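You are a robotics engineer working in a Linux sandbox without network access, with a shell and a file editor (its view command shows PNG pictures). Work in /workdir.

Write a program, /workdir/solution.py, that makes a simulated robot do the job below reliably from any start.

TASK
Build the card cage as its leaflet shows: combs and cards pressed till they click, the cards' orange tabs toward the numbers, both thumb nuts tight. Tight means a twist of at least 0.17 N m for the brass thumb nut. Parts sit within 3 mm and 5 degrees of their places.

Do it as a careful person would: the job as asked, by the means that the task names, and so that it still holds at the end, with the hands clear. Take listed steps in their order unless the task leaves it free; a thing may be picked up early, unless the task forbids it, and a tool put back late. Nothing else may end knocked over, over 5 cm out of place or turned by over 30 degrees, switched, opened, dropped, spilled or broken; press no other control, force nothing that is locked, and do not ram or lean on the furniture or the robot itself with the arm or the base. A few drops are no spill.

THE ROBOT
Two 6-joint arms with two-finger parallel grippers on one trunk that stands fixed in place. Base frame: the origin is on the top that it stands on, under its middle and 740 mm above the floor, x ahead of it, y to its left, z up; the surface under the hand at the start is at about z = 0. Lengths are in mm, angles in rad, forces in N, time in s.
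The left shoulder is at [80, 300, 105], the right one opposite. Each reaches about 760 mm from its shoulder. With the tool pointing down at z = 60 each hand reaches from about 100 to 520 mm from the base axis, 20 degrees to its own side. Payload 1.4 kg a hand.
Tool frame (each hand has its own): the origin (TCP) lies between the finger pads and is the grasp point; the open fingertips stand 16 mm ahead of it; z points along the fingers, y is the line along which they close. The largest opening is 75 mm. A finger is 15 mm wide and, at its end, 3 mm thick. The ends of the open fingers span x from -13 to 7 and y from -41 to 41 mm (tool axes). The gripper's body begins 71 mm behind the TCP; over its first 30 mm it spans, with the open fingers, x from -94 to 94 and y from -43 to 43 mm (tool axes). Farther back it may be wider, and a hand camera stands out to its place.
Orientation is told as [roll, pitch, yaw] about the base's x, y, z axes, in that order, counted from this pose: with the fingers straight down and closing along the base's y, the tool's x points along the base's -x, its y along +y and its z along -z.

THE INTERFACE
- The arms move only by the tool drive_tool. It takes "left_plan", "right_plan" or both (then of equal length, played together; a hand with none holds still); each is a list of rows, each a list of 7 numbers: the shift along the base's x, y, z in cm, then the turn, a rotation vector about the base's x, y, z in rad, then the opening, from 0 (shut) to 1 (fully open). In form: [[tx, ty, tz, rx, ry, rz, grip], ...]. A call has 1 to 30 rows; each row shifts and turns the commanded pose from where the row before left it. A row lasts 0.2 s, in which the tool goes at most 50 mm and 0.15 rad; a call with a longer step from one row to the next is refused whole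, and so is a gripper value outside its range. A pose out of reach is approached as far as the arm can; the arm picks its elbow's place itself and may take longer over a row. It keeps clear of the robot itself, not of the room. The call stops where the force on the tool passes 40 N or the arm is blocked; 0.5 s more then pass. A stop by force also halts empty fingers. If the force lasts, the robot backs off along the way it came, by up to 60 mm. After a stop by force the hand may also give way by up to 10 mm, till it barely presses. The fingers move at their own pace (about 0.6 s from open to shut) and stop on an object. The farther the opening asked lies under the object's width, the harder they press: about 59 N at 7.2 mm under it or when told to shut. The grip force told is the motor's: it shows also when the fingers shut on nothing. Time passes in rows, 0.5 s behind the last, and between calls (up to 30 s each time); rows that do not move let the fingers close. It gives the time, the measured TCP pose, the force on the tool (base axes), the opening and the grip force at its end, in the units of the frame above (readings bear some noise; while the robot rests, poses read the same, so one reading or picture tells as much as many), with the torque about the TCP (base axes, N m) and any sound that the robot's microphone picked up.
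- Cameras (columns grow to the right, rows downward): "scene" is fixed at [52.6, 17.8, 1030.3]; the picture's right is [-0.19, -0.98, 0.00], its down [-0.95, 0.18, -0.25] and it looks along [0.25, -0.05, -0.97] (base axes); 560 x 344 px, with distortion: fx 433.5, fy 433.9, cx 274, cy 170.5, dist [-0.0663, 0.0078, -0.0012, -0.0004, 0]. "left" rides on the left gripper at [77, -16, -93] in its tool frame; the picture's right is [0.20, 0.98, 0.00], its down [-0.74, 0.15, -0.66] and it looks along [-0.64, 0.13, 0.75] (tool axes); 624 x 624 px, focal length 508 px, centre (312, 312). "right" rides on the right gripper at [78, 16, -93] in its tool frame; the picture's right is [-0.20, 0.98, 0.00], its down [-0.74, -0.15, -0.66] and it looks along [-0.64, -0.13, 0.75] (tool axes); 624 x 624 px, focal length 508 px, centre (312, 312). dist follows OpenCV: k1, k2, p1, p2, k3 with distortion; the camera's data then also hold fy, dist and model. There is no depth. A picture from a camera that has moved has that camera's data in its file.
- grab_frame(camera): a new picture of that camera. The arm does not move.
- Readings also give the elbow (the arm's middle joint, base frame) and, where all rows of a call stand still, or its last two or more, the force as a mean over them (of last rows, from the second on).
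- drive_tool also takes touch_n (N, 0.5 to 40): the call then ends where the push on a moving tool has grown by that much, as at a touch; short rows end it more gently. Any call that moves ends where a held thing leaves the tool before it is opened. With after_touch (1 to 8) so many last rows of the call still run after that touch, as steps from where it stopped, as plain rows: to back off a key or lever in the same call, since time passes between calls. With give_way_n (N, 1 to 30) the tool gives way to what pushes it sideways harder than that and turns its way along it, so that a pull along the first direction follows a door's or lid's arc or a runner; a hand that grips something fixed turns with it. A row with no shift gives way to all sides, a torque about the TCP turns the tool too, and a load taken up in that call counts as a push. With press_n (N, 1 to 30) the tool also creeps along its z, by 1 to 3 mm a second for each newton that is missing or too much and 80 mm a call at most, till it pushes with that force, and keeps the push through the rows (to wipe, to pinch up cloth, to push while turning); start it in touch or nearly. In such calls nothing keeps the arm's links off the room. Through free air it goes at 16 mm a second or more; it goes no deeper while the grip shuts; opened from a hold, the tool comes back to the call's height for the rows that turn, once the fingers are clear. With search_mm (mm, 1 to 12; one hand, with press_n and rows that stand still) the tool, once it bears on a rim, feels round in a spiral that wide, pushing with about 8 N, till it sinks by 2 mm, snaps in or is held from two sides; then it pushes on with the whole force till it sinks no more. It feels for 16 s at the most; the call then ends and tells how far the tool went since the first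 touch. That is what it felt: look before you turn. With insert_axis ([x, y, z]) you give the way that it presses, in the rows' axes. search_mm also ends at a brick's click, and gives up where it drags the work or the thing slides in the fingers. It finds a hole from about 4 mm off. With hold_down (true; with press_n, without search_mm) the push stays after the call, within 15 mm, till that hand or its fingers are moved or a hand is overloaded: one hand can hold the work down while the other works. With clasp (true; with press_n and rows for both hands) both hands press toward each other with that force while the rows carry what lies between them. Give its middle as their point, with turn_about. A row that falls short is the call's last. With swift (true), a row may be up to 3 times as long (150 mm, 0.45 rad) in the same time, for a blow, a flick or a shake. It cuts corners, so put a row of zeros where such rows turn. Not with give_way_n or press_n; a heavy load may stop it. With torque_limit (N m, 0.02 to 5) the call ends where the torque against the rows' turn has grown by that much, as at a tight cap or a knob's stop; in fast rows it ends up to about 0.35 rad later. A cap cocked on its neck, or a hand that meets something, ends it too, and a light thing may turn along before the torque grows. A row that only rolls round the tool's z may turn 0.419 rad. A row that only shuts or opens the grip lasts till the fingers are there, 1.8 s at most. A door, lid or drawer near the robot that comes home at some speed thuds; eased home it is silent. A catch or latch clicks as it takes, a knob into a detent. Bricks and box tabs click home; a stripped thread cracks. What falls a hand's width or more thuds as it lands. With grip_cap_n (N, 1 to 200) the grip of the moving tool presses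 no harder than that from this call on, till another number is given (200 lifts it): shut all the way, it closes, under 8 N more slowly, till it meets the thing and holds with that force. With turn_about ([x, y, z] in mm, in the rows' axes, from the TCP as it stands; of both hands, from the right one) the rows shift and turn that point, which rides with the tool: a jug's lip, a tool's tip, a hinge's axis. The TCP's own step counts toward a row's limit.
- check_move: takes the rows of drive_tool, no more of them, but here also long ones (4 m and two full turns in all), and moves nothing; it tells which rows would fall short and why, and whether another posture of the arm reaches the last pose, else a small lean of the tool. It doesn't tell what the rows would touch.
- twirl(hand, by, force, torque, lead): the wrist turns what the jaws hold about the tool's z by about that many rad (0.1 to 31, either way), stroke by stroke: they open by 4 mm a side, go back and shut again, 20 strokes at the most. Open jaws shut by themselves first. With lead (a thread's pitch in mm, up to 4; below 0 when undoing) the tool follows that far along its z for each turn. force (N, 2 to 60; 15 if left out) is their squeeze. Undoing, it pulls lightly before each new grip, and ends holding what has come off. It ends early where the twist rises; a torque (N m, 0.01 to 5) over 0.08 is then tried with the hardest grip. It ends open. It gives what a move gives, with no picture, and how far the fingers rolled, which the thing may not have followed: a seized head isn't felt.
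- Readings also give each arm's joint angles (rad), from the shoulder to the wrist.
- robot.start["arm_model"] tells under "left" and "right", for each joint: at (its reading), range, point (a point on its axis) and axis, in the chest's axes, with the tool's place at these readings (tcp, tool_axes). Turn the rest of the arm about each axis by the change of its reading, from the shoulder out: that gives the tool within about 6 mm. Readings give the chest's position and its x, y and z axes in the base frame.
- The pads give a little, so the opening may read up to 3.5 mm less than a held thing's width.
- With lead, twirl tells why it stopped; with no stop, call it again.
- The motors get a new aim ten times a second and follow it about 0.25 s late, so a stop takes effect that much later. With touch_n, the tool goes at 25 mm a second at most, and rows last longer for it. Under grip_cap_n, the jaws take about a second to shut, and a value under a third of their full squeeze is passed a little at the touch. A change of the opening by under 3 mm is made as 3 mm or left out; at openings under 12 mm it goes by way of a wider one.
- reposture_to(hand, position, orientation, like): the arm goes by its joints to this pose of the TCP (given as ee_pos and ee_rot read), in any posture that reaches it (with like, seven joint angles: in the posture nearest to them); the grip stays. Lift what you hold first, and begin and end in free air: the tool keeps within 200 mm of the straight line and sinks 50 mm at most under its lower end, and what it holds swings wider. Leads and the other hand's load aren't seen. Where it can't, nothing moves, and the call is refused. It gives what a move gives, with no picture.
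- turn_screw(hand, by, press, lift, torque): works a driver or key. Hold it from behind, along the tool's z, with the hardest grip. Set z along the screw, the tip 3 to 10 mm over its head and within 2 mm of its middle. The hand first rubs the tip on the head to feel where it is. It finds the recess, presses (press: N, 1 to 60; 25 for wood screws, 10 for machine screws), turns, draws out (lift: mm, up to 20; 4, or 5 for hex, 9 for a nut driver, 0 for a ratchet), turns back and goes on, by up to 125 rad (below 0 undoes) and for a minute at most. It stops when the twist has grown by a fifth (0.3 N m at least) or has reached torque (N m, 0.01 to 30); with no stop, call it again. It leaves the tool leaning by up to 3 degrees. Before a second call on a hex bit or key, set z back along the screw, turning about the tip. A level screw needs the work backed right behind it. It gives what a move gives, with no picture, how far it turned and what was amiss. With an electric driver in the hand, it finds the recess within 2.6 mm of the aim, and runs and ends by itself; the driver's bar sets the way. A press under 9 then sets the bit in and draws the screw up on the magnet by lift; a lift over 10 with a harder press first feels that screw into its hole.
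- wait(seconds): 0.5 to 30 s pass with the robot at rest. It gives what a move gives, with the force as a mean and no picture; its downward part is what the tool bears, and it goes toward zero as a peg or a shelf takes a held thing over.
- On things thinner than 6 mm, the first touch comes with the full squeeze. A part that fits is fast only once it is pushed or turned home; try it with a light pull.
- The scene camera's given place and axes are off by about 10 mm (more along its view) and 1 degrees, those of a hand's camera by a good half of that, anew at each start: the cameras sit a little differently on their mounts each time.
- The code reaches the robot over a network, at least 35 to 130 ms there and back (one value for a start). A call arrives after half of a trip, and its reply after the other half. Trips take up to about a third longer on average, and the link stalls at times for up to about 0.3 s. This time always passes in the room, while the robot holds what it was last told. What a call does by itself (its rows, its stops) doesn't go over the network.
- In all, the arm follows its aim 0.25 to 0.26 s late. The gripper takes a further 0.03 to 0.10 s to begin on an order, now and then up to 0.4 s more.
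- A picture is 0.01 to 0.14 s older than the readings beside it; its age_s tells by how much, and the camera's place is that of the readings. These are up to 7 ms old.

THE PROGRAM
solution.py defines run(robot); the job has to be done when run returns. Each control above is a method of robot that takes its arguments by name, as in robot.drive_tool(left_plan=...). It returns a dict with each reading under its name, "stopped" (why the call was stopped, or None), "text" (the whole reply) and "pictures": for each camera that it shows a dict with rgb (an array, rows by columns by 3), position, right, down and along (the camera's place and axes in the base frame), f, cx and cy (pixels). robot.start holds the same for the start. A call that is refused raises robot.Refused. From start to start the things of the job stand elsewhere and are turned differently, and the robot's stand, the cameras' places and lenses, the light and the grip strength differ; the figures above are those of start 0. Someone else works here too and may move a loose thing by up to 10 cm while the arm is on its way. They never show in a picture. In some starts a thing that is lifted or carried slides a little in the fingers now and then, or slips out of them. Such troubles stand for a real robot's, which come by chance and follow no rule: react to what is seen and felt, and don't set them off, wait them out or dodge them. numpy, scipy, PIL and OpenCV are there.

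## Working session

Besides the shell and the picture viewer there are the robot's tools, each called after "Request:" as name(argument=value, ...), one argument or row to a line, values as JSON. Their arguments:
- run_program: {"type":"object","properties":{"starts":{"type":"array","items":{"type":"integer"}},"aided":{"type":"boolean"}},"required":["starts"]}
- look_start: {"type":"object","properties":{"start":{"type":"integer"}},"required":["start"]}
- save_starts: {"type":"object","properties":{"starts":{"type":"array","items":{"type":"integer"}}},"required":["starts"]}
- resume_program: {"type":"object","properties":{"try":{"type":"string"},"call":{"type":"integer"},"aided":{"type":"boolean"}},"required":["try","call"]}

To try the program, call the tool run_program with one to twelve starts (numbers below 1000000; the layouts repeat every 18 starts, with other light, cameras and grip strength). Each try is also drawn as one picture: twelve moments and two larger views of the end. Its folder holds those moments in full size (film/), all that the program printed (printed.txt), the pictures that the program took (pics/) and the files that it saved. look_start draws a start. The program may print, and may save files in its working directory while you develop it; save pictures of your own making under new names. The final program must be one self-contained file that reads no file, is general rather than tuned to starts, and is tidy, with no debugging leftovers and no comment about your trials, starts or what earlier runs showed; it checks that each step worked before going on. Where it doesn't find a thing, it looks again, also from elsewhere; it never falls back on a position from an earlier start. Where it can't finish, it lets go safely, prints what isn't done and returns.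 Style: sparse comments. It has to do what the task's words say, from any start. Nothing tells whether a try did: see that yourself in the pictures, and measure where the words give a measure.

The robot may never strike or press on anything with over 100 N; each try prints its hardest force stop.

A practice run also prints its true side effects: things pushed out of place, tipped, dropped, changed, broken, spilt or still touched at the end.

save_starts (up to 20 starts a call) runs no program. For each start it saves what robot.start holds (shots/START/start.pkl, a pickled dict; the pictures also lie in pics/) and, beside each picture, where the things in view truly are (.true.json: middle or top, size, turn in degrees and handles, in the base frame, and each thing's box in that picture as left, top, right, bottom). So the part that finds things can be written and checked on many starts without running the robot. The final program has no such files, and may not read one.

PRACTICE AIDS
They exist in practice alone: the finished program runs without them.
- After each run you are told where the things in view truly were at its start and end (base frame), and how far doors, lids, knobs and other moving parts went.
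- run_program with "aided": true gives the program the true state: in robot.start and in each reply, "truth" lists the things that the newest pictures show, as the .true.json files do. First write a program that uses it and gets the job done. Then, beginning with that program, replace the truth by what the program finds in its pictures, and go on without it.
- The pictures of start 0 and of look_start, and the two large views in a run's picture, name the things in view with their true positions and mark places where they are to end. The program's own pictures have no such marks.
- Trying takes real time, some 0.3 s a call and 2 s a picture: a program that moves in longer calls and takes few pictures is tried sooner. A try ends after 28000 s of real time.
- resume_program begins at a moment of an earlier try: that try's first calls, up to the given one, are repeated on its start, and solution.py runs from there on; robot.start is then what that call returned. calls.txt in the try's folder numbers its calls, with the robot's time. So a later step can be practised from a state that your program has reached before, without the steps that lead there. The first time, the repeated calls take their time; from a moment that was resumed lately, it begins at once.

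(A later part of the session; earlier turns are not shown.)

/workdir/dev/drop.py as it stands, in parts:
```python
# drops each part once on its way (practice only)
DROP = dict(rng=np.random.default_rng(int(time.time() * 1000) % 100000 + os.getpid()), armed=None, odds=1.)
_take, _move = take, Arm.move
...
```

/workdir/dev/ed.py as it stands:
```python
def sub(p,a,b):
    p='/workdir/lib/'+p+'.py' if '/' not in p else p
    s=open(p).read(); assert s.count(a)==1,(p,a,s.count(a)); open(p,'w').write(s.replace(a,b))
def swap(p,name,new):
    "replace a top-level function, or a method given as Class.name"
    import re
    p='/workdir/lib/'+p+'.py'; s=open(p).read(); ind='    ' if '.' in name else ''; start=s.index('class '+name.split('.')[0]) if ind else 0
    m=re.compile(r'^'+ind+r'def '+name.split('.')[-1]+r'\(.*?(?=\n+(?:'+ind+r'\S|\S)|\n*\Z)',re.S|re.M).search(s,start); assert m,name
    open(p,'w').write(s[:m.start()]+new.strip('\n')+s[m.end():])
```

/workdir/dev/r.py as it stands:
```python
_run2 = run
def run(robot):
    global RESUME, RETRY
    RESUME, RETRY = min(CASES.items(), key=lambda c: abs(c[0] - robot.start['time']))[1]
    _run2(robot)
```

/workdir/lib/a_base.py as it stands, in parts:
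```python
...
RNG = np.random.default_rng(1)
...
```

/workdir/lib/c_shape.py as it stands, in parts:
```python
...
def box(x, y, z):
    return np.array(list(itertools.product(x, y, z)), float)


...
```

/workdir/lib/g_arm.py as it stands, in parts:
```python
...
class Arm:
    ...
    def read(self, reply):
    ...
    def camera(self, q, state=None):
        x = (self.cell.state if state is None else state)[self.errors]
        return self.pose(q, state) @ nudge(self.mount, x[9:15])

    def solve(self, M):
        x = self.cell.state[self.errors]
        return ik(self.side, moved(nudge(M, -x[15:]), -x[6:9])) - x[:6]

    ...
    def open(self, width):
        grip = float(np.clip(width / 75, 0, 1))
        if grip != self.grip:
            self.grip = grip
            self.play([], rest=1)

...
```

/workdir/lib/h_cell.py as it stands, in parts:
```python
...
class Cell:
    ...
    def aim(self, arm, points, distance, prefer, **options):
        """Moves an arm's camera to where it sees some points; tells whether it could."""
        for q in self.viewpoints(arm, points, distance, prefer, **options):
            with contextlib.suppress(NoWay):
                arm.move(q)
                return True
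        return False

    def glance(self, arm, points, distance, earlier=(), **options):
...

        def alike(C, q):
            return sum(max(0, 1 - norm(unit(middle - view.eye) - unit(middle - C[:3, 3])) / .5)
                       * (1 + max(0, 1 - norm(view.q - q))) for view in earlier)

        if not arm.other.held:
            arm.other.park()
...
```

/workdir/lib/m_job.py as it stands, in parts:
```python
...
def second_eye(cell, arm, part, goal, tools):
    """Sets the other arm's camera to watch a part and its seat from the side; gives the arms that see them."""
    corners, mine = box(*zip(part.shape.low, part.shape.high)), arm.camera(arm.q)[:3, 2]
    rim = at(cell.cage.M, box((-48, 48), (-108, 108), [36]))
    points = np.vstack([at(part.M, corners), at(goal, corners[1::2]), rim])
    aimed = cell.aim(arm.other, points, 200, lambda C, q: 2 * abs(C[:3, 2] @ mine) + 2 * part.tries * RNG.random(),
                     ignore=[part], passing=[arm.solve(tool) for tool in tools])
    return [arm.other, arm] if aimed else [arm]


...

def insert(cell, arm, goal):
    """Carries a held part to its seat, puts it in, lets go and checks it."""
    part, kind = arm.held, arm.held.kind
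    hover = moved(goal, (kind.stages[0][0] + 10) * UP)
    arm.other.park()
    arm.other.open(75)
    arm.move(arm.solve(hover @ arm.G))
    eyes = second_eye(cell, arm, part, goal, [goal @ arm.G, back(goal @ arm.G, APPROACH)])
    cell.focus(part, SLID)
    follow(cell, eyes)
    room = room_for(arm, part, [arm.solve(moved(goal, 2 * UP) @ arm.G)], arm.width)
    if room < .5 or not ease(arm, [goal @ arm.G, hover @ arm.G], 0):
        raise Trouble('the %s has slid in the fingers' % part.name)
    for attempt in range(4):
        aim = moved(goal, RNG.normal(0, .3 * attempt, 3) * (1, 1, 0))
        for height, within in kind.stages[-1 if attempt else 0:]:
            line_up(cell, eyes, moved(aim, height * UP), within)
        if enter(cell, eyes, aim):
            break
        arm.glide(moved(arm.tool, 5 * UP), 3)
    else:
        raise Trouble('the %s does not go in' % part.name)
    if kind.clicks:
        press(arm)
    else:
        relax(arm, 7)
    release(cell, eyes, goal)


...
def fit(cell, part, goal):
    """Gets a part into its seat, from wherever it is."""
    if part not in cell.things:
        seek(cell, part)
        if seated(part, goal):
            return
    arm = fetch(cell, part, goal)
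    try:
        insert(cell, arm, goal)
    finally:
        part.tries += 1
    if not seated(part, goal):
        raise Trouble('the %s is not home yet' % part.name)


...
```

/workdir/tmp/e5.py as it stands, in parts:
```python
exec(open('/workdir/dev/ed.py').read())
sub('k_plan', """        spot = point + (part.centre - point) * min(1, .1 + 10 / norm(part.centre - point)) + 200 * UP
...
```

View /workdir/tmp/a.png

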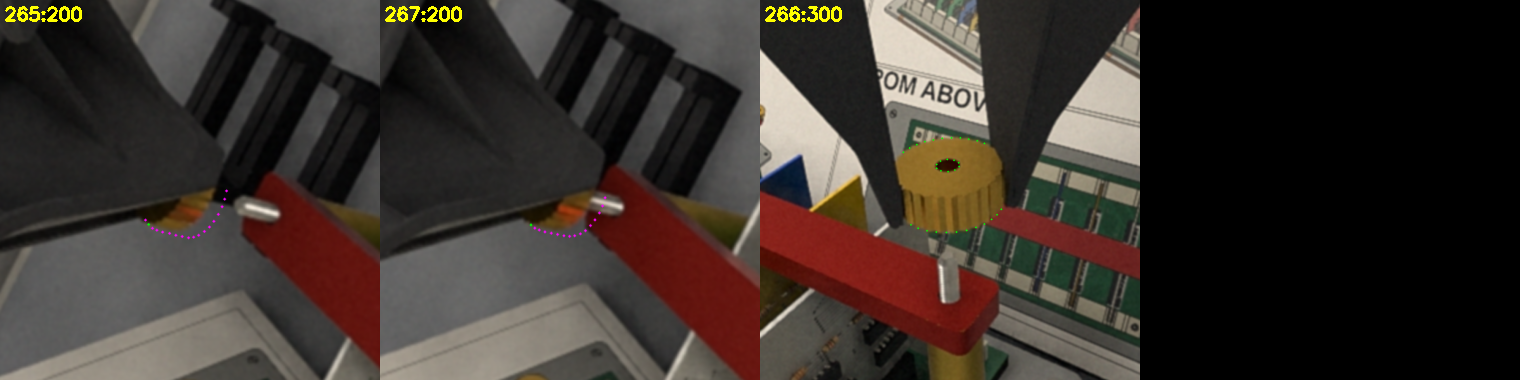

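```bash
cd /workdir && cat > tmp/e1.py <<'EOF'
exec(open('/workdir/dev/ed.py').read())
sub('m_job', """    try:
        insert(cell, arm, goal)
    finally:
        part.tries += 1
""", """    part.tries += 1
    insert(cell, arm, goal)
""")
sub('m_job', """    corners, mine = box(*zip(part.shape.low, part.shape.high)), arm.camera(arm.q)[:3, 2]
""", """    def alike(C, q):
        return 2 * abs(C[:3, 2] @ mine) + 2 * (part.tries - 1) * RNG.random()

    corners, mine = box(*zip(part.shape.low, part.shape.high)), arm.camera(arm.q)[:3, 2]
""")
sub('m_job', """    aimed = cell.aim(arm.other, points, 200, lambda C, q: 2 * abs(C[:3, 2] @ mine) + 2 * part.tries * RNG.random(),
                     ignore=[part], passing=[arm.solve(tool) for tool in tools])
""", """    aimed = cell.aim(arm.other, points, 200, alike, ignore=[part], passing=[arm.solve(tool) for tool in tools])
""")
EOF
python3 tmp/e1.py; echo "RESUME='052_start93/11'" > dev/r.py; LIMIT=1500 ./mk dev/log.py dev/r.py
```

```text
(no output)
```

Request:
resume_program(
  try="052_start93",
  call=609,
  aided=true,
)

```text
start 93: the program ran to its end; ended at 1699 s after 362 calls; force stops 0; side effects: none; picture: runs/053_start93/film.png
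truly, at the start (base frame, mm): spacer pillar middle [203.0, -220.0, 38.0], turned -90.0 degrees; spacer pillar middle [203.0, -275.0, 38.0], turned -90.0 degrees; locking bar middle [96.0, -16.0, 12.0], turned -79.0 degrees; guide comb middle [395.0, 163.0, 6.0], turned 93.0 degrees; guide comb middle [155.0, -57.0, 18.0], turned -90.0 degrees; power card middle [318.0, -341.0, 37.0], turned -90.0 degrees; processor card middle [318.0, 129.0, 37.0], turned -90.0 degrees; memory card middle [318.0, 219.0, 37.0], turned -90.0 degrees; memory card middle [318.0, -251.0, 37.0], turned -90.0 degrees; video card middle [188.0, 139.0, 37.0], turned -90.0 degrees; sound card middle [318.0, 174.0, 37.0], turned -90.0 degrees; port card middle [318.0, -296.0, 37.0], turned -90.0 degrees; brass thumb nut middle [411.0, -350.0, 7.0], turned -140.0 degrees; scrap tray middle [298.0, 365.0, 11.0], turned -90.0 degrees; steel thumb nut middle [274.0, 524.0, 76.0], turned -90.0 degrees; leaflet middle [527.0, -60.0, 133.0], turned -90.0 degrees
truly, at the end (base frame, mm): spacer pillar middle [318.0, -184.0, 46.0], turned -66.0 degrees; spacer pillar middle [318.0, 64.0, 46.0], turned -60.0 degrees; locking bar middle [318.0, -60.0, 84.0], turned -90.0 degrees; guide comb middle [277.0, -60.0, 30.0], turned 90.0 degrees; guide comb middle [359.0, -60.0, 30.0], turned -90.0 degrees; power card middle [318.0, 23.0, 49.0], turned -90.0 degrees; processor card middle [318.0, -5.0, 49.0], turned -90.0 degrees; memory card middle [318.0, -33.0, 49.0], turned -90.0 degrees; memory card middle [318.0, -61.0, 49.0], turned -90.0 degrees; video card middle [318.0, -89.0, 49.0], turned -90.0 degrees; sound card middle [318.0, -117.0, 49.0], turned -90.0 degrees; port card middle [318.0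, -144.0, 49.0], turned -90.0 degrees; brass thumb nut middle [318.0, -184.0, 95.0], turned -76.0 degrees; brass thumb nut middle [318.0, 64.0, 95.0], turned -66.0 degrees; scrap tray middle [298.0, 365.0, 11.0], turned -90.0 degrees; steel thumb nut middle [274.0, 524.0, 76.0], turned -90.0 degrees
trying again: the hand met something
```

```bash
cd /workdir; f() { sed -n "$2p" runs/$1/dev.txt | grep -v "^    refine" | sed 's/stopped in row \([0-9]*\).*asked;[^]]*\]/touch \1/' | cut -c1-200; }; f 053_start93 1,60
```

```text
> fit [609] t=995 real=569 nut [ 142. -403.    7.] 
> take [609] t=995 real=618 nut [ 142. -403.    7.] r 7.2 G[ 8  5 21] z[-0.5 -0.3 -0.8] sp14 skew 0.19
> reach_for [610] t=1028 real=630 nut [ 142. -403.    7.] r 7.2 G[ 8  5 21] z[-0.5 -0.3 -0.8] sp14 skew 0.19
  pic 0 [613] right nut 49/54 [ 1.9  3.6 -2.2 -0.3  0.1  0. ]  
  pic 1 [616] right nut 48/54 [-0.   0.4 -0.4 -0.1  0.1 -0. ]  
   [617] right drive_tool ["touch 5 [-0.1  0.2  0.4]
< reach_for TROUBLE the hand met something
< reach_for widths [75.0, 38.8] [ 143.8 -399.8    5.4]
      truth brass thumb nut [153.0, -396.0, 7.0] 12.0 0
< take TROUBLE the hand met something
< take widths [75.0, 38.8] [ 143.8 -399.8    5.4]
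      truth brass thumb nut [153.0, -396.0, 7.0] 12.0 0
< fit TROUBLE the hand met something
> recover [617] t=1040 real=636
PRINT trying again: the hand met something
> fit [619] t=1042 real=637 nut [ 144. -400.    5.] 
> take [619] t=1042 real=688 nut [ 144. -400.    5.] r 9.8 G[ 6  3 24] z[-0.5 -0.3 -0.8] sp14 skew 0.18
> reach_for [619] t=1042 real=688 nut [ 144. -400.    5.] r 9.8 G[ 6  3 24] z[-0.5 -0.3 -0.8] sp14 skew 0.18
  pic 2 [621] right nut 51/54 [-0.3 -0.  -0.9 -0.1  0.1  0.1]  
  pic 3 [624] right nut 44/54 [ 0.6  0.6  0.3 -0.1 -0.   0. ]  
< reach_for widths [75.0, 24.1] [ 143.7 -399.5    5. ]
      truth brass thumb nut [153.0, -397.0, 7.0] 13.0 0
  pic 4 [633] right nut 23/33 [ 2.3  0.9  1.5 -0.  -0.1  0.3]  
< take widths [75.0, 24.1] [ 148.4 -400.7   40.9]
      truth brass thumb nut [157.0, -397.0, 41.0] 13.0 1
> insert [633] t=1086 real=709 right 
  pic 5 [637] left nut 36/43 [ 1.6 -1.3 -0.3 -0.1 -0.5 -0.1] cage err [ 1.8 -4.1 25.  -0.3 -0.8 -0.1]
  pic 6 [637] right nut None cage err [ 1.8 -4.1 25.  -0.3 -0.8 -0.1]
  pic 7 [643] left nut 35/43 [ 0.4  0.1 -0.2  0.6 -0.   0. ] cage err [ 0.8  1.2 15.1  0.7  0.1  0.1]
  pic 8 [643] right nut None cage err [ 0.8  1.2 15.1  0.7  0.1  0.1]
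```

```bash
cd /workdir && timeout 200 python3 dev/pv.py 053_start93 4 380 4:250 5:200 6:250 8:250
```

```text
22 35; 10 44; 0 34; 2 34; 
```

View /workdir/tmp/a.png

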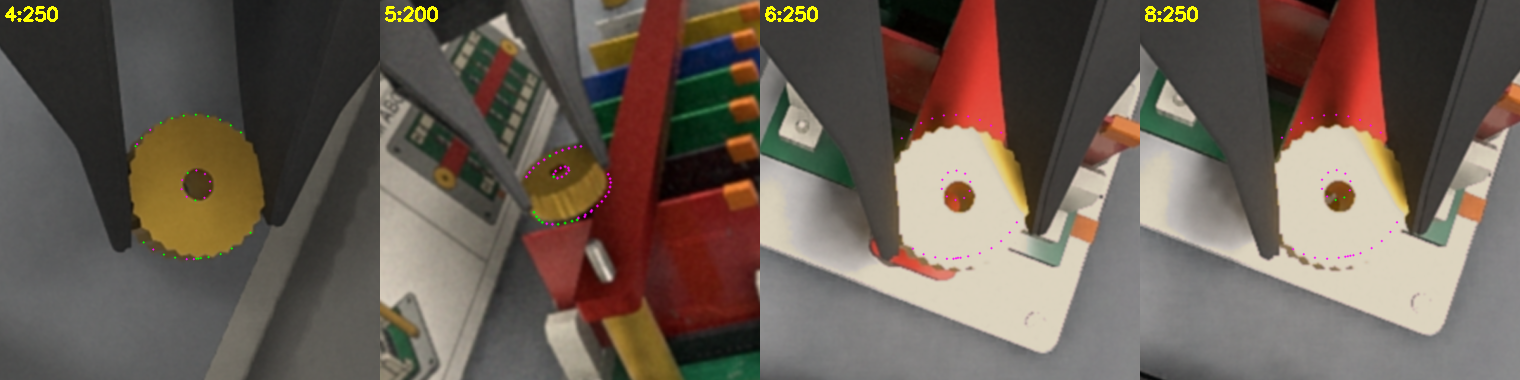

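```bash
cd /workdir && sed -i 's/armed=None, odds=1\.)/armed=None, odds=.35)/' dev/drop.py && LIMIT=3300 ./mk dev/log.py dev/drop.py
```

```text
(no output)
```

Request:
run_program(
  starts=[126,127,128,130,133,134,138,143],
  aided=true,
)

```text
start 126: the program ran to its end; ended at 2608 s after 1414 calls; force stops 0; side effects: none; picture: runs/054_start126/film.png
truly, at the start (base frame, mm): spacer pillar middle [303.0, -270.0, 38.0], turned -90.0 degrees; spacer pillar middle [303.0, -325.0, 38.0], turned -90.0 degrees; locking bar middle [217.0, -104.0, 13.0], turned -90.0 degrees; guide comb middle [302.0, -95.0, 18.0], turned -85.0 degrees; guide comb middle [262.0, -112.0, 18.0], turned -90.0 degrees; power card middle [418.0, -391.0, 37.0], turned -90.0 degrees; processor card middle [418.0, 79.0, 37.0], turned -90.0 degrees; memory card middle [418.0, 169.0, 37.0], turned -90.0 degrees; memory card middle [418.0, -301.0, 37.0], turned -90.0 degrees; video card middle [288.0, 89.0, 37.0], turned -90.0 degrees; sound card middle [418.0, 124.0, 37.0], turned -90.0 degrees; port card middle [418.0, -346.0, 37.0], turned -90.0 degrees; brass thumb nut middle [240.0, -363.0, 7.0], turned 34.0 degrees; brass thumb nut middle [137.0, -63.0, 7.0], turned 86.0 degrees; scrap tray middle [398.0, 315.0, 11.0], turned -90.0 degrees; cooling fan middle [374.0, 530.0, 62.0], turned -90.0 degrees
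truly, at the end (base frame, mm): spacer pillar middle [418.0, 14.0, 46.0], turned -85.0 degrees; spacer pillar middle [418.0, -234.0, 46.0], turned -73.0 degrees; locking bar middle [418.0, -110.0, 84.0], turned -90.0 degrees; guide comb middle [377.0, -110.0, 30.0], turned 90.0 degrees; guide comb middle [459.0, -110.0, 30.0], turned -90.0 degrees; power card middle [418.0, -27.0, 49.0], turned -90.0 degrees; processor card middle [418.0, -55.0, 49.0], turned -90.0 degrees; memory card middle [418.0, -83.0, 49.0], turned -90.0 degrees; memory card middle [418.0, -111.0, 49.0], turned -90.0 degrees; video card middle [418.0, -139.0, 49.0], turned -90.0 degrees; sound card middle [418.0, -167.0, 49.0], turned -90.0 degrees; port card middle [418.0, -195.0, 49.0], turned -90.0 degrees; brass thumb nut middle [418.0, -234.0, 100.0], turned 155.0 degrees; brass thumb nut middle [418.0, 14.0, 100.0], turned 118.0 degrees; scrap tray middle [398.0, 315.0, 11.0], turned -90.0 degrees; cooling fan middle [374.0, 530.0, 62.0], turned -90.0 degrees
trying again: the comb is not home yet
trying again: the comb is not home yet
trying again: the comb is not home yet
trying again: the comb has slid in the fingers
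trying again: the comb does not line up
trying again: dropped
trying again: dropped
solution.py:2416: RuntimeWarning: invalid value encountered in arccos
  share, N = _refine(shape, M, *a, **k); say('    refine', name_of(shape), at(N, shape.middle).round(), 'tilt %.0f share %.2f' % (np.degrees(np.arccos(N[2, 2])), share)); return share, N
trying again: dropped
trying again: the other hand does not see the black card
trying again: the green card is not home yet
trying again: the yellow card is not home yet
trying again: dropped
trying again: dropped

start 127: the program ran to its end; ended at 2407 s after 1339 calls; force stops 6, the hardest at 46 N; side effects: cage comb0 was dropped, not set down; cage pillar1 was dropped, not set down; cage comb1 was dropped, not set down; picture: runs/054_start127/film.png
truly, at the start (base frame, mm): spacer pillar middle [303.0, -220.0, 38.0], turned -90.0 degrees; spacer pillar middle [303.0, -275.0, 38.0], turned -90.0 degrees; locking bar middle [188.0, -48.0, 8.0], turned -90.0 degrees; guide comb middle [322.0, -83.0, 6.0], turned 81.0 degrees; guide comb middle [241.0, -15.0, 18.0], turned -92.0 degrees; power card middle [418.0, -341.0, 37.0], turned -90.0 degrees; processor card middle [418.0, 129.0, 37.0], turned -90.0 degrees; memory card middle [418.0, 219.0, 37.0], turned -90.0 degrees; memory card middle [418.0, -251.0, 37.0], turned -90.0 degrees; video card middle [288.0, 139.0, 37.0], turned -90.0 degrees; sound card middle [418.0, 174.0, 37.0], turned -90.0 degrees; port card middle [418.0, -296.0, 37.0], turned -90.0 degrees; brass thumb nut middle [294.0, -333.0, 7.0], turned 126.0 degrees; brass thumb nut middle [204.0, -340.0, 7.0], turned 138.0 degrees; scrap tray middle [398.0, 365.0, 11.0],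 turned -90.0 degrees; leaflet middle [619.0, -167.0, 133.0], turned -91.0 degrees
truly, at the end (base frame, mm): spacer pillar middle [418.0, 64.0, 46.0], turned -30.0 degrees; spacer pillar middle [418.0, -184.0, 46.0], turned -141.0 degrees; locking bar middle [418.0, -60.0, 85.0], turned -90.0 degrees; guide comb middle [459.0, -60.0, 30.0], turned 90.0 degrees; guide comb middle [377.0, -60.0, 30.0], turned -90.0 degrees; power card middle [418.0, 23.0, 49.0], turned -90.0 degrees; processor card middle [418.0, -5.0, 49.0], turned -90.0 degrees; memory card middle [418.0, -33.0, 49.0], turned -90.0 degrees; memory card middle [418.0, -61.0, 49.0], turned -90.0 degrees; video card middle [418.0, -89.0, 49.0], turned -90.0 degrees; sound card middle [418.0, -117.0, 49.0], turned -90.0 degrees; port card middle [418.0, -145.0, 49.0], turned -90.0 degrees; brass thumb nut middle [418.0, 64.0, 100.0], turned -118.0 degrees; brass thumb nut middle [418.0, -184.0, 100.0], turned -105.0 degrees; scrap tray middle [398.0, 365.0, 11.0], turned -90.0 degrees; cooling fan middle [374.0, 580.0, 62.0], turned -90.0 degrees
trying again: dropped
trying again: the comb is not where it was
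trying again: dropped
trying again: dropped
trying again: the black card does not line up
trying again: dropped
solution.py:2416: RuntimeWarning: invalid value encountered in arccos
  share, N = _refine(shape, M, *a, **k); say('    refine', name_of(shape), at(N, shape.middle).round(), 'tilt %.0f share %.2f' % (np.degrees(np.arccos(N[2, 2])), share)); return share, N
trying again: the blue card is not home yet
trying again: the yellow card is not home yet
trying again: dropped
trying again: the other hand does not see the pillar
trying again: the other hand does not see the pillar
trying again: dropped
trying again: dropped

start 128: the program ran to its end; ended at 1699 s after 897 calls; force stops 0; side effects: none; picture: runs/054_start128/film.png
truly, at the start (base frame, mm): spacer pillar middle [303.0, -220.0, 38.0], turned -90.0 degrees; spacer pillar middle [303.0, -275.0, 38.0], turned -90.0 degrees; locking bar middle [208.0, -105.0, 12.0], turned -83.0 degrees; guide comb middle [319.0, -31.0, 18.0], turned -86.0 degrees; guide comb middle [275.0, -80.0, 18.0], turned -86.0 degrees; power card middle [418.0, -341.0, 37.0], turned -90.0 degrees; processor card middle [418.0, 129.0, 37.0], turned -90.0 degrees; memory card middle [418.0, 219.0, 37.0], turned -90.0 degrees; memory card middle [418.0, -251.0, 37.0], turned -90.0 degrees; sound card middle [418.0, 174.0, 37.0], turned -90.0 degrees; port card middle [418.0, -296.0, 37.0], turned -90.0 degrees; brass thumb nut middle [425.0, -387.0, 7.0], turned -102.0 degrees; brass thumb nut middle [237.0, -348.0, 7.0], turned -36.0 degrees; scrap tray middle [398.0, 365.0, 11.0], turned -90.0 degrees; open console middle [388.0, 580.0, 42.0], turned -90.0 degrees; leaflet middle [619.0, -68.0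, 133.0], turned -88.0 degrees
truly, at the end (base frame, mm): spacer pillar middle [303.0, -220.0, 38.0], turned -91.0 degrees; spacer pillar middle [303.0, -275.0, 38.0], turned -90.0 degrees; locking bar middle [208.0, -105.0, 12.0], turned -83.0 degrees; guide comb middle [377.0, -60.0, 30.0], turned -90.0 degrees; guide comb middle [459.0, -60.0, 30.0], turned -90.0 degrees; power card middle [418.0, 23.0, 49.0], turned -90.0 degrees; processor card middle [418.0, -5.0, 49.0], turned -90.0 degrees; brass thumb nut middle [425.0, -387.0, 7.0], turned -102.0 degrees; brass thumb nut middle [237.0, -348.0, 7.0], turned -36.0 degrees; scrap tray middle [398.0, 365.0, 11.0], turned -90.0 degrees; open console middle [388.0, 580.0, 42.0], turned -90.0 degrees; leaflet middle [619.0, -68.0, 133.0], turned -88.0 degrees; leaflet middle [627.0, 580.0, 133.0], turned -90.0 degrees
trying again: stopped on the way: stopped in row 9 (right hand): the held thing left the tool; the commanded pose is now the measured one
trying again: the red card is not where it was
solution.py:2416: RuntimeWarning: invalid value encountered in arccos
  share, N = _refine(shape, M, *a, **k); say('    refine', name_of(shape), at(N, shape.middle).round(), 'tilt %.0f share %.2f' % (np.degrees(np.arccos(N[2, 2])), share)); return share, N
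solution.py:2421: RuntimeWarning: invalid value encountered in arccos
  say('  HUNT', part.name, 'views', views[0].index, views[-1].index, 'patch', *low.round(), *high.round(), '-> %.2f' % q, at(M, part.shape.middle).round(), 'tilt %.0f' % np.degrees(np.arccos(M[2, 2])), 'truth', tr, 'cpu %.0f' % (time.process_time() - t))
trying again: dropped
trying again: the black card is not home yet
trying again: the blue card is not home yet
trying again: the yellow card is not home yet
trying again: the nut is not where it was
trying again: dropped
trying again: no hand gets at the white card
trying again: no hand gets at the white card
trying again: no hand gets at the white card
trying again: no hand gets at the white card
trying again: no hand gets at the white card
trying again: no hand gets at the white card
trying again: no hand gets at the white card
trying again: no hand gets at the white card
Stopped: no hand gets at the white card. Not done: white card, pillar, pillar, bar, nut, nut.

start 130: the program ran to its end; ended at 2248 s after 1269 calls; force stops 0; side effects: none; picture: runs/054_start130/film.png
truly, at the start (base frame, mm): spacer pillar middle [303.0, -220.0, 38.0], turned -90.0 degrees; spacer pillar middle [303.0, -275.0, 38.0], turned -90.0 degrees; locking bar middle [214.0, -50.0, 13.0], turned -90.0 degrees; guide comb middle [167.0, -191.0, 6.0], turned -88.0 degrees; guide comb middle [253.0, -100.0, 18.0], turned -91.0 degrees; power card middle [418.0, -341.0, 37.0], turned -90.0 degrees; processor card middle [418.0, 129.0, 37.0], turned -90.0 degrees; memory card middle [418.0, 219.0, 37.0], turned -90.0 degrees; memory card middle [418.0, -251.0, 37.0], turned -90.0 degrees; video card middle [288.0, 139.0, 37.0], turned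 -90.0 degrees; sound card middle [418.0, 174.0, 37.0], turned -90.0 degrees; port card middle [418.0, -296.0, 37.0], turned -90.0 degrees; brass thumb nut middle [300.0, -20.0, 7.0], turned 102.0 degrees; brass thumb nut middle [78.0, -80.0, 7.0], turned -83.0 degrees; scrap tray middle [398.0, 365.0, 11.0], turned -90.0 degrees; steel thumb nut middle [374.0, 524.0, 76.0], turned -90.0 degrees
truly, at the end (base frame, mm): spacer pillar middle [418.0, 64.0, 46.0], turned -29.0 degrees; spacer pillar middle [418.0, -184.0, 46.0], turned -46.0 degrees; locking bar middle [419.0, -60.0, 84.0], turned -90.0 degrees; guide comb middle [377.0, -60.0, 30.0], turned 90.0 degrees; guide comb middle [459.0, -60.0, 30.0], turned -90.0 degrees; power card middle [418.0, 23.0, 49.0], turned -90.0 degrees; processor card middle [418.0, -4.0, 49.0], turned -90.0 degrees; memory card middle [418.0, -32.0, 49.0], turned -90.0 degrees; memory card middle [418.0, -61.0, 49.0], turned -90.0 degrees; video card middle [418.0, -88.0, 49.0], turned -90.0 degrees; sound card middle [418.0, -117.0, 49.0], turned -90.0 degrees; port card middle [418.0, -145.0, 49.0], turned -90.0 degrees; brass thumb nut middle [418.0, 64.0, 100.0], turned 121.0 degrees; brass thumb nut middle [418.0, -184.0, 100.0], turned 175.0 degrees; scrap tray middle [398.0, 365.0, 11.0], turned -90.0 degrees; cooling fan middle [374.0, 580.0, 62.0], turned -90.0 degrees
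trying again: dropped
trying again: dropped
trying again: dropped
trying again: the green card is not where it was
trying again: the yellow card is not home yet
trying again: dropped
trying again: stopped on the way: stopped in row 8 (right hand): the held thing left the tool; the commanded pose is now the measured one
trying again: the white card is not home yet
trying again: dropped

start 133: the program ran to its end; ended at 2080 s after 1188 calls; force stops 0; side effects: none; picture: runs/054_start133/film.png
truly, at the start (base frame, mm): spacer pillar middle [303.0, -220.0, 38.0], turned -90.0 degrees; spacer pillar middle [303.0, -275.0, 38.0], turned -90.0 degrees; locking bar middle [180.0, 17.0, 4.0], turned -106.0 degrees; guide comb middle [311.0, -17.0, 6.0], turned 99.0 degrees; guide comb middle [250.0, -55.0, 18.0], turned -88.0 degrees; power card middle [418.0, -341.0, 37.0], turned -90.0 degrees; processor card middle [418.0, 129.0, 37.0], turned -90.0 degrees; memory card middle [418.0, 219.0, 37.0], turned -90.0 degrees; memory card middle [418.0, -251.0, 37.0], turned -90.0 degrees; video card middle [288.0, 139.0, 37.0], turned -90.0 degrees; sound card middle [418.0, 174.0, 37.0], turned -90.0 degrees; port card middle [418.0, -296.0, 37.0], turned -90.0 degrees; brass thumb nut middle [54.0, -131.0, 7.0], turned 43.0 degrees; brass thumb nut middle [251.0, -386.0, 7.0], turned 95.0 degrees; scrap tray middle [398.0, 365.0, 11.0], turned -90.0 degrees; steel thumb nut middle [374.0, 524.0, 76.0], turned -90.0 degrees
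truly, at the end (base frame, mm): spacer pillar middle [418.0, 63.0, 46.0], turned -149.0 degrees; spacer pillar middle [418.0, -184.0, 46.0], turned 144.0 degrees; locking bar middle [418.0, -60.0, 85.0], turned -90.0 degrees; guide comb middle [377.0, -60.0, 30.0], turned 90.0 degrees; guide comb middle [459.0, -60.0, 30.0], turned -90.0 degrees; power card middle [419.0, 23.0, 50.0], turned -90.0 degrees; processor card middle [418.0, -4.0, 49.0], turned -90.0 degrees; memory card middle [418.0, -33.0, 49.0], turned -90.0 degrees; memory card middle [418.0, -61.0, 49.0], turned -90.0 degrees; video card middle [418.0, -89.0, 49.0], turned -90.0 degrees; sound card middle [418.0, -117.0, 49.0], turned -90.0 degrees; port card middle [418.0, -144.0, 49.0], turned -90.0 degrees; brass thumb nut middle [418.0, 64.0, 100.0], turned 150.0 degrees; brass thumb nut middle [418.0, -184.0, 100.0], turned 86.0 degrees; scrap tray middle [398.0, 365.0, 11.0], turned -90.0 degrees; cooling fan middle [374.0, 580.0, 62.0], turned -90.0 degrees
trying again: dropped
solution.py:2416: RuntimeWarning: invalid value encountered in arccos
  share, N = _refine(shape, M, *a, **k); say('    refine', name_of(shape), at(N, shape.middle).round(), 'tilt %.0f share %.2f' % (np.degrees(np.arccos(N[2, 2])), share)); return share, N
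solution.py:2421: RuntimeWarning: invalid value encountered in arccos
  say('  HUNT', part.name, 'views', views[0].index, views[-1].index, 'patch', *low.round(), *high.round(), '-> %.2f' % q, at(M, part.shape.middle).round(), 'tilt %.0f' % np.degrees(np.arccos(M[2, 2])), 'truth', tr, 'cpu %.0f' % (time.process_time() - t))
trying again: the blue card is not home yet
trying again: the yellow card is not home yet
trying again: dropped
trying again: dropped
trying again: the other hand does not see the pillar
trying again: the other hand does not see the pillar
trying again: dropped
trying again: dropped
trying again: the nut is not where it was

start 134: the program did not end by itself; ended at 2768 s after 978 calls; force stops 0; side effects: none; picture: runs/054_start134/film.png
truly, at the start (base frame, mm): spacer pillar middle [303.0, -420.0, 38.0], turned -90.0 degrees; spacer pillar middle [303.0, -475.0, 38.0], turned -90.0 degrees; locking bar middle [214.0, -250.0, 13.0], turned -90.0 degrees; guide comb middle [121.0, -495.0, 6.0], turned -27.0 degrees; guide comb middle [295.0, -221.0, 18.0], turned -80.0 degrees; power card middle [418.0, -541.0, 37.0], turned -90.0 degrees; processor card middle [418.0, -71.0, 37.0], turned -90.0 degrees; memory card middle [418.0, 19.0, 37.0], turned -90.0 degrees; memory card middle [418.0, -451.0, 37.0], turned -90.0 degrees; video card middle [288.0, -61.0, 37.0], turned -90.0 degrees; sound card middle [418.0, -26.0, 37.0], turned -90.0 degrees; port card middle [418.0, -496.0, 37.0], turned -90.0 degrees; brass thumb nut middle [139.0, -194.0, 7.0], turned -84.0 degrees; brass thumb nut middle [268.0, -375.0, 7.0], turned -102.0 degrees; steel thumb nut middle [374.0, 324.0, 76.0], turned -90.0 degrees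; cooling fan middle [374.0, 380.0, 62.0], turned -90.0 degrees
truly, at the end (base frame, mm): spacer pillar middle [303.0, -420.0, 38.0], turned -90.0 degrees; spacer pillar middle [303.0, -475.0, 38.0], turned -90.0 degrees; locking bar middle [214.0, -250.0, 13.0], turned -90.0 degrees; guide comb middle [508.0, 106.0, 6.0], turned 114.0 degrees; guide comb middle [295.0, -221.0, 18.0], turned -80.0 degrees; power card middle [418.0, -541.0, 37.0], turned -90.0 degrees; processor card middle [418.0, -71.0, 37.0], turned -90.0 degrees; memory card middle [417.0, 19.0, 37.0], turned -90.0 degrees; memory card middle [418.0, -451.0, 37.0], turned -90.0 degrees; video card middle [288.0, -61.0, 37.0], turned -90.0 degrees; sound card middle [418.0, -26.0, 37.0], turned -90.0 degrees; port card middle [418.0, -496.0, 37.0], turned -90.0 degrees; brass thumb nut middle [139.0, -194.0, 7.0], turned -84.0 degrees; brass thumb nut middle [268.0, -375.0, 7.0], turned -102.0 degrees; scrap tray middle [389.0, 163.0, 11.0], turned -84.0 degrees; leaflet middle [603.0, -221.0, 133.0], turned -89.0 degrees
trying again: dropped
solution.py:2416: RuntimeWarning: invalid value encountered in arccos
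  share, N = _refine(shape, M, *a, **k); say('    refine', name_of(shape), at(N, shape.middle).round(), 'tilt %.0f share %.2f' % (np.degrees(np.arccos(N[2, 2])), share)); return share, N
trying again: no hold on the comb will do
trying again: no hold on the comb will do

start 138: the program did not end by itself; ended at 2764 s after 1509 calls; force stops 0; side effects: none; picture: runs/054_start138/film.png
truly, at the start (base frame, mm): spacer pillar middle [303.0, -220.0, 38.0], turned -90.0 degrees; spacer pillar middle [303.0, -275.0, 38.0], turned -90.0 degrees; locking bar middle [214.0, -50.0, 13.0], turned -90.0 degrees; guide comb middle [131.0, -109.0, 6.0], turned -70.0 degrees; guide comb middle [271.0, -38.0, 6.0], turned -96.0 degrees; power card middle [418.0, -341.0, 37.0], turned -90.0 degrees; processor card middle [418.0, 129.0, 37.0], turned -90.0 degrees; memory card middle [418.0, 219.0, 37.0], turned -90.0 degrees; memory card middle [418.0, -251.0, 37.0], turned -90.0 degrees; video card middle [288.0, 139.0, 37.0], turned -90.0 degrees; sound card middle [418.0, 174.0, 37.0], turned -90.0 degrees; port card middle [418.0, -296.0, 37.0], turned -90.0 degrees; brass thumb nut middle [439.0, -209.0, 7.0], turned -86.0 degrees; brass thumb nut middle [308.0, -344.0, 7.0], turned 155.0 degrees; scrap tray middle [398.0, 365.0, 11.0], turned -90.0 degrees; steel thumb nut middle [374.0, 524.0, 76.0], turned -90.0 degrees
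truly, at the end (base frame, mm): 
trying again: dropped
trying again: dropped
trying again: the hand met something
trying again: dropped
trying again: dropped
solution.py:2416: RuntimeWarning: invalid value encountered in arccos
  share, N = _refine(shape, M, *a, **k); say('    refine', name_of(shape), at(N, shape.middle).round(), 'tilt %.0f share %.2f' % (np.degrees(np.arccos(N[2, 2])), share)); return share, N
trying again: the yellow card is not home yet
trying again: dropped
trying again: dropped
trying again: the other hand does not see the pillar
trying again: the other hand does not see the pillar
trying again: dropped
trying again: dropped
trying again: dropped

start 143: the program ran to its end; ended at 1753 s after 1104 calls; force stops 0; side effects: none; picture: runs/054_start143/film.png
truly, at the start (base frame, mm): spacer pillar middle [303.0, -220.0, 38.0], turned -90.0 degrees; spacer pillar middle [303.0, -275.0, 38.0], turned -90.0 degrees; locking bar middle [178.0, -10.0, 4.0], turned -89.0 degrees; guide comb middle [287.0, -63.0, 6.0], turned -92.0 degrees; guide comb middle [258.0, -50.0, 18.0], turned -90.0 degrees; power card middle [418.0, -341.0, 37.0], turned -90.0 degrees; processor card middle [418.0, 129.0, 37.0], turned -90.0 degrees; memory card middle [418.0, 219.0, 37.0], turned -90.0 degrees; memory card middle [418.0, -251.0, 37.0], turned -90.0 degrees; video card middle [288.0, 139.0, 37.0], turned -90.0 degrees; sound card middle [418.0, 174.0, 37.0], turned -90.0 degrees; port card middle [418.0, -296.0, 37.0], turned -90.0 degrees; brass thumb nut middle [365.0, -209.0, 7.0], turned 113.0 degrees; brass thumb nut middle [331.0, -320.0, 7.0], turned 175.0 degrees; scrap tray middle [398.0, 365.0, 11.0], turned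 -90.0 degrees; steel thumb nut middle [374.0, 524.0, 76.0], turned -90.0 degrees
truly, at the end (base frame, mm): spacer pillar middle [419.0, 64.0, 46.0], turned 162.0 degrees; spacer pillar middle [418.0, -184.0, 46.0], turned -56.0 degrees; locking bar middle [418.0, -60.0, 84.0], turned -90.0 degrees; guide comb middle [377.0, -60.0, 30.0], turned 90.0 degrees; guide comb middle [459.0, -60.0, 30.0], turned -90.0 degrees; power card middle [418.0, 24.0, 49.0], turned -90.0 degrees; processor card middle [418.0, -5.0, 49.0], turned -90.0 degrees; memory card middle [418.0, -32.0, 49.0], turned -90.0 degrees; memory card middle [418.0, -61.0, 49.0], turned -90.0 degrees; video card middle [418.0, -89.0, 49.0], turned -90.0 degrees; sound card middle [418.0, -117.0, 49.0], turned -90.0 degrees; port card middle [418.0, -145.0, 49.0], turned -90.0 degrees; brass thumb nut middle [418.0, 64.0, 100.0], turned -122.0 degrees; brass thumb nut middle [418.0, -184.0, 100.0], turned -122.0 degrees; scrap tray middle [398.0, 365.0, 11.0], turned -90.0 degrees; steel thumb nut middle [374.0, 524.0, 76.0], turned -90.0 degrees
trying again: dropped
solution.py:2416: RuntimeWarning: invalid value encountered in arccos
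  share, N = _refine(shape, M, *a, **k); say('    refine', name_of(shape), at(N, shape.middle).round(), 'tilt %.0f share %.2f' % (np.degrees(np.arccos(N[2, 2])), share)); return share, N
trying again: the red card is not home yet
trying again: the blue card is not home yet
trying again: the yellow card is not home yet
trying again: dropped
trying again: the bar is not where it was
trying again: dropped
```

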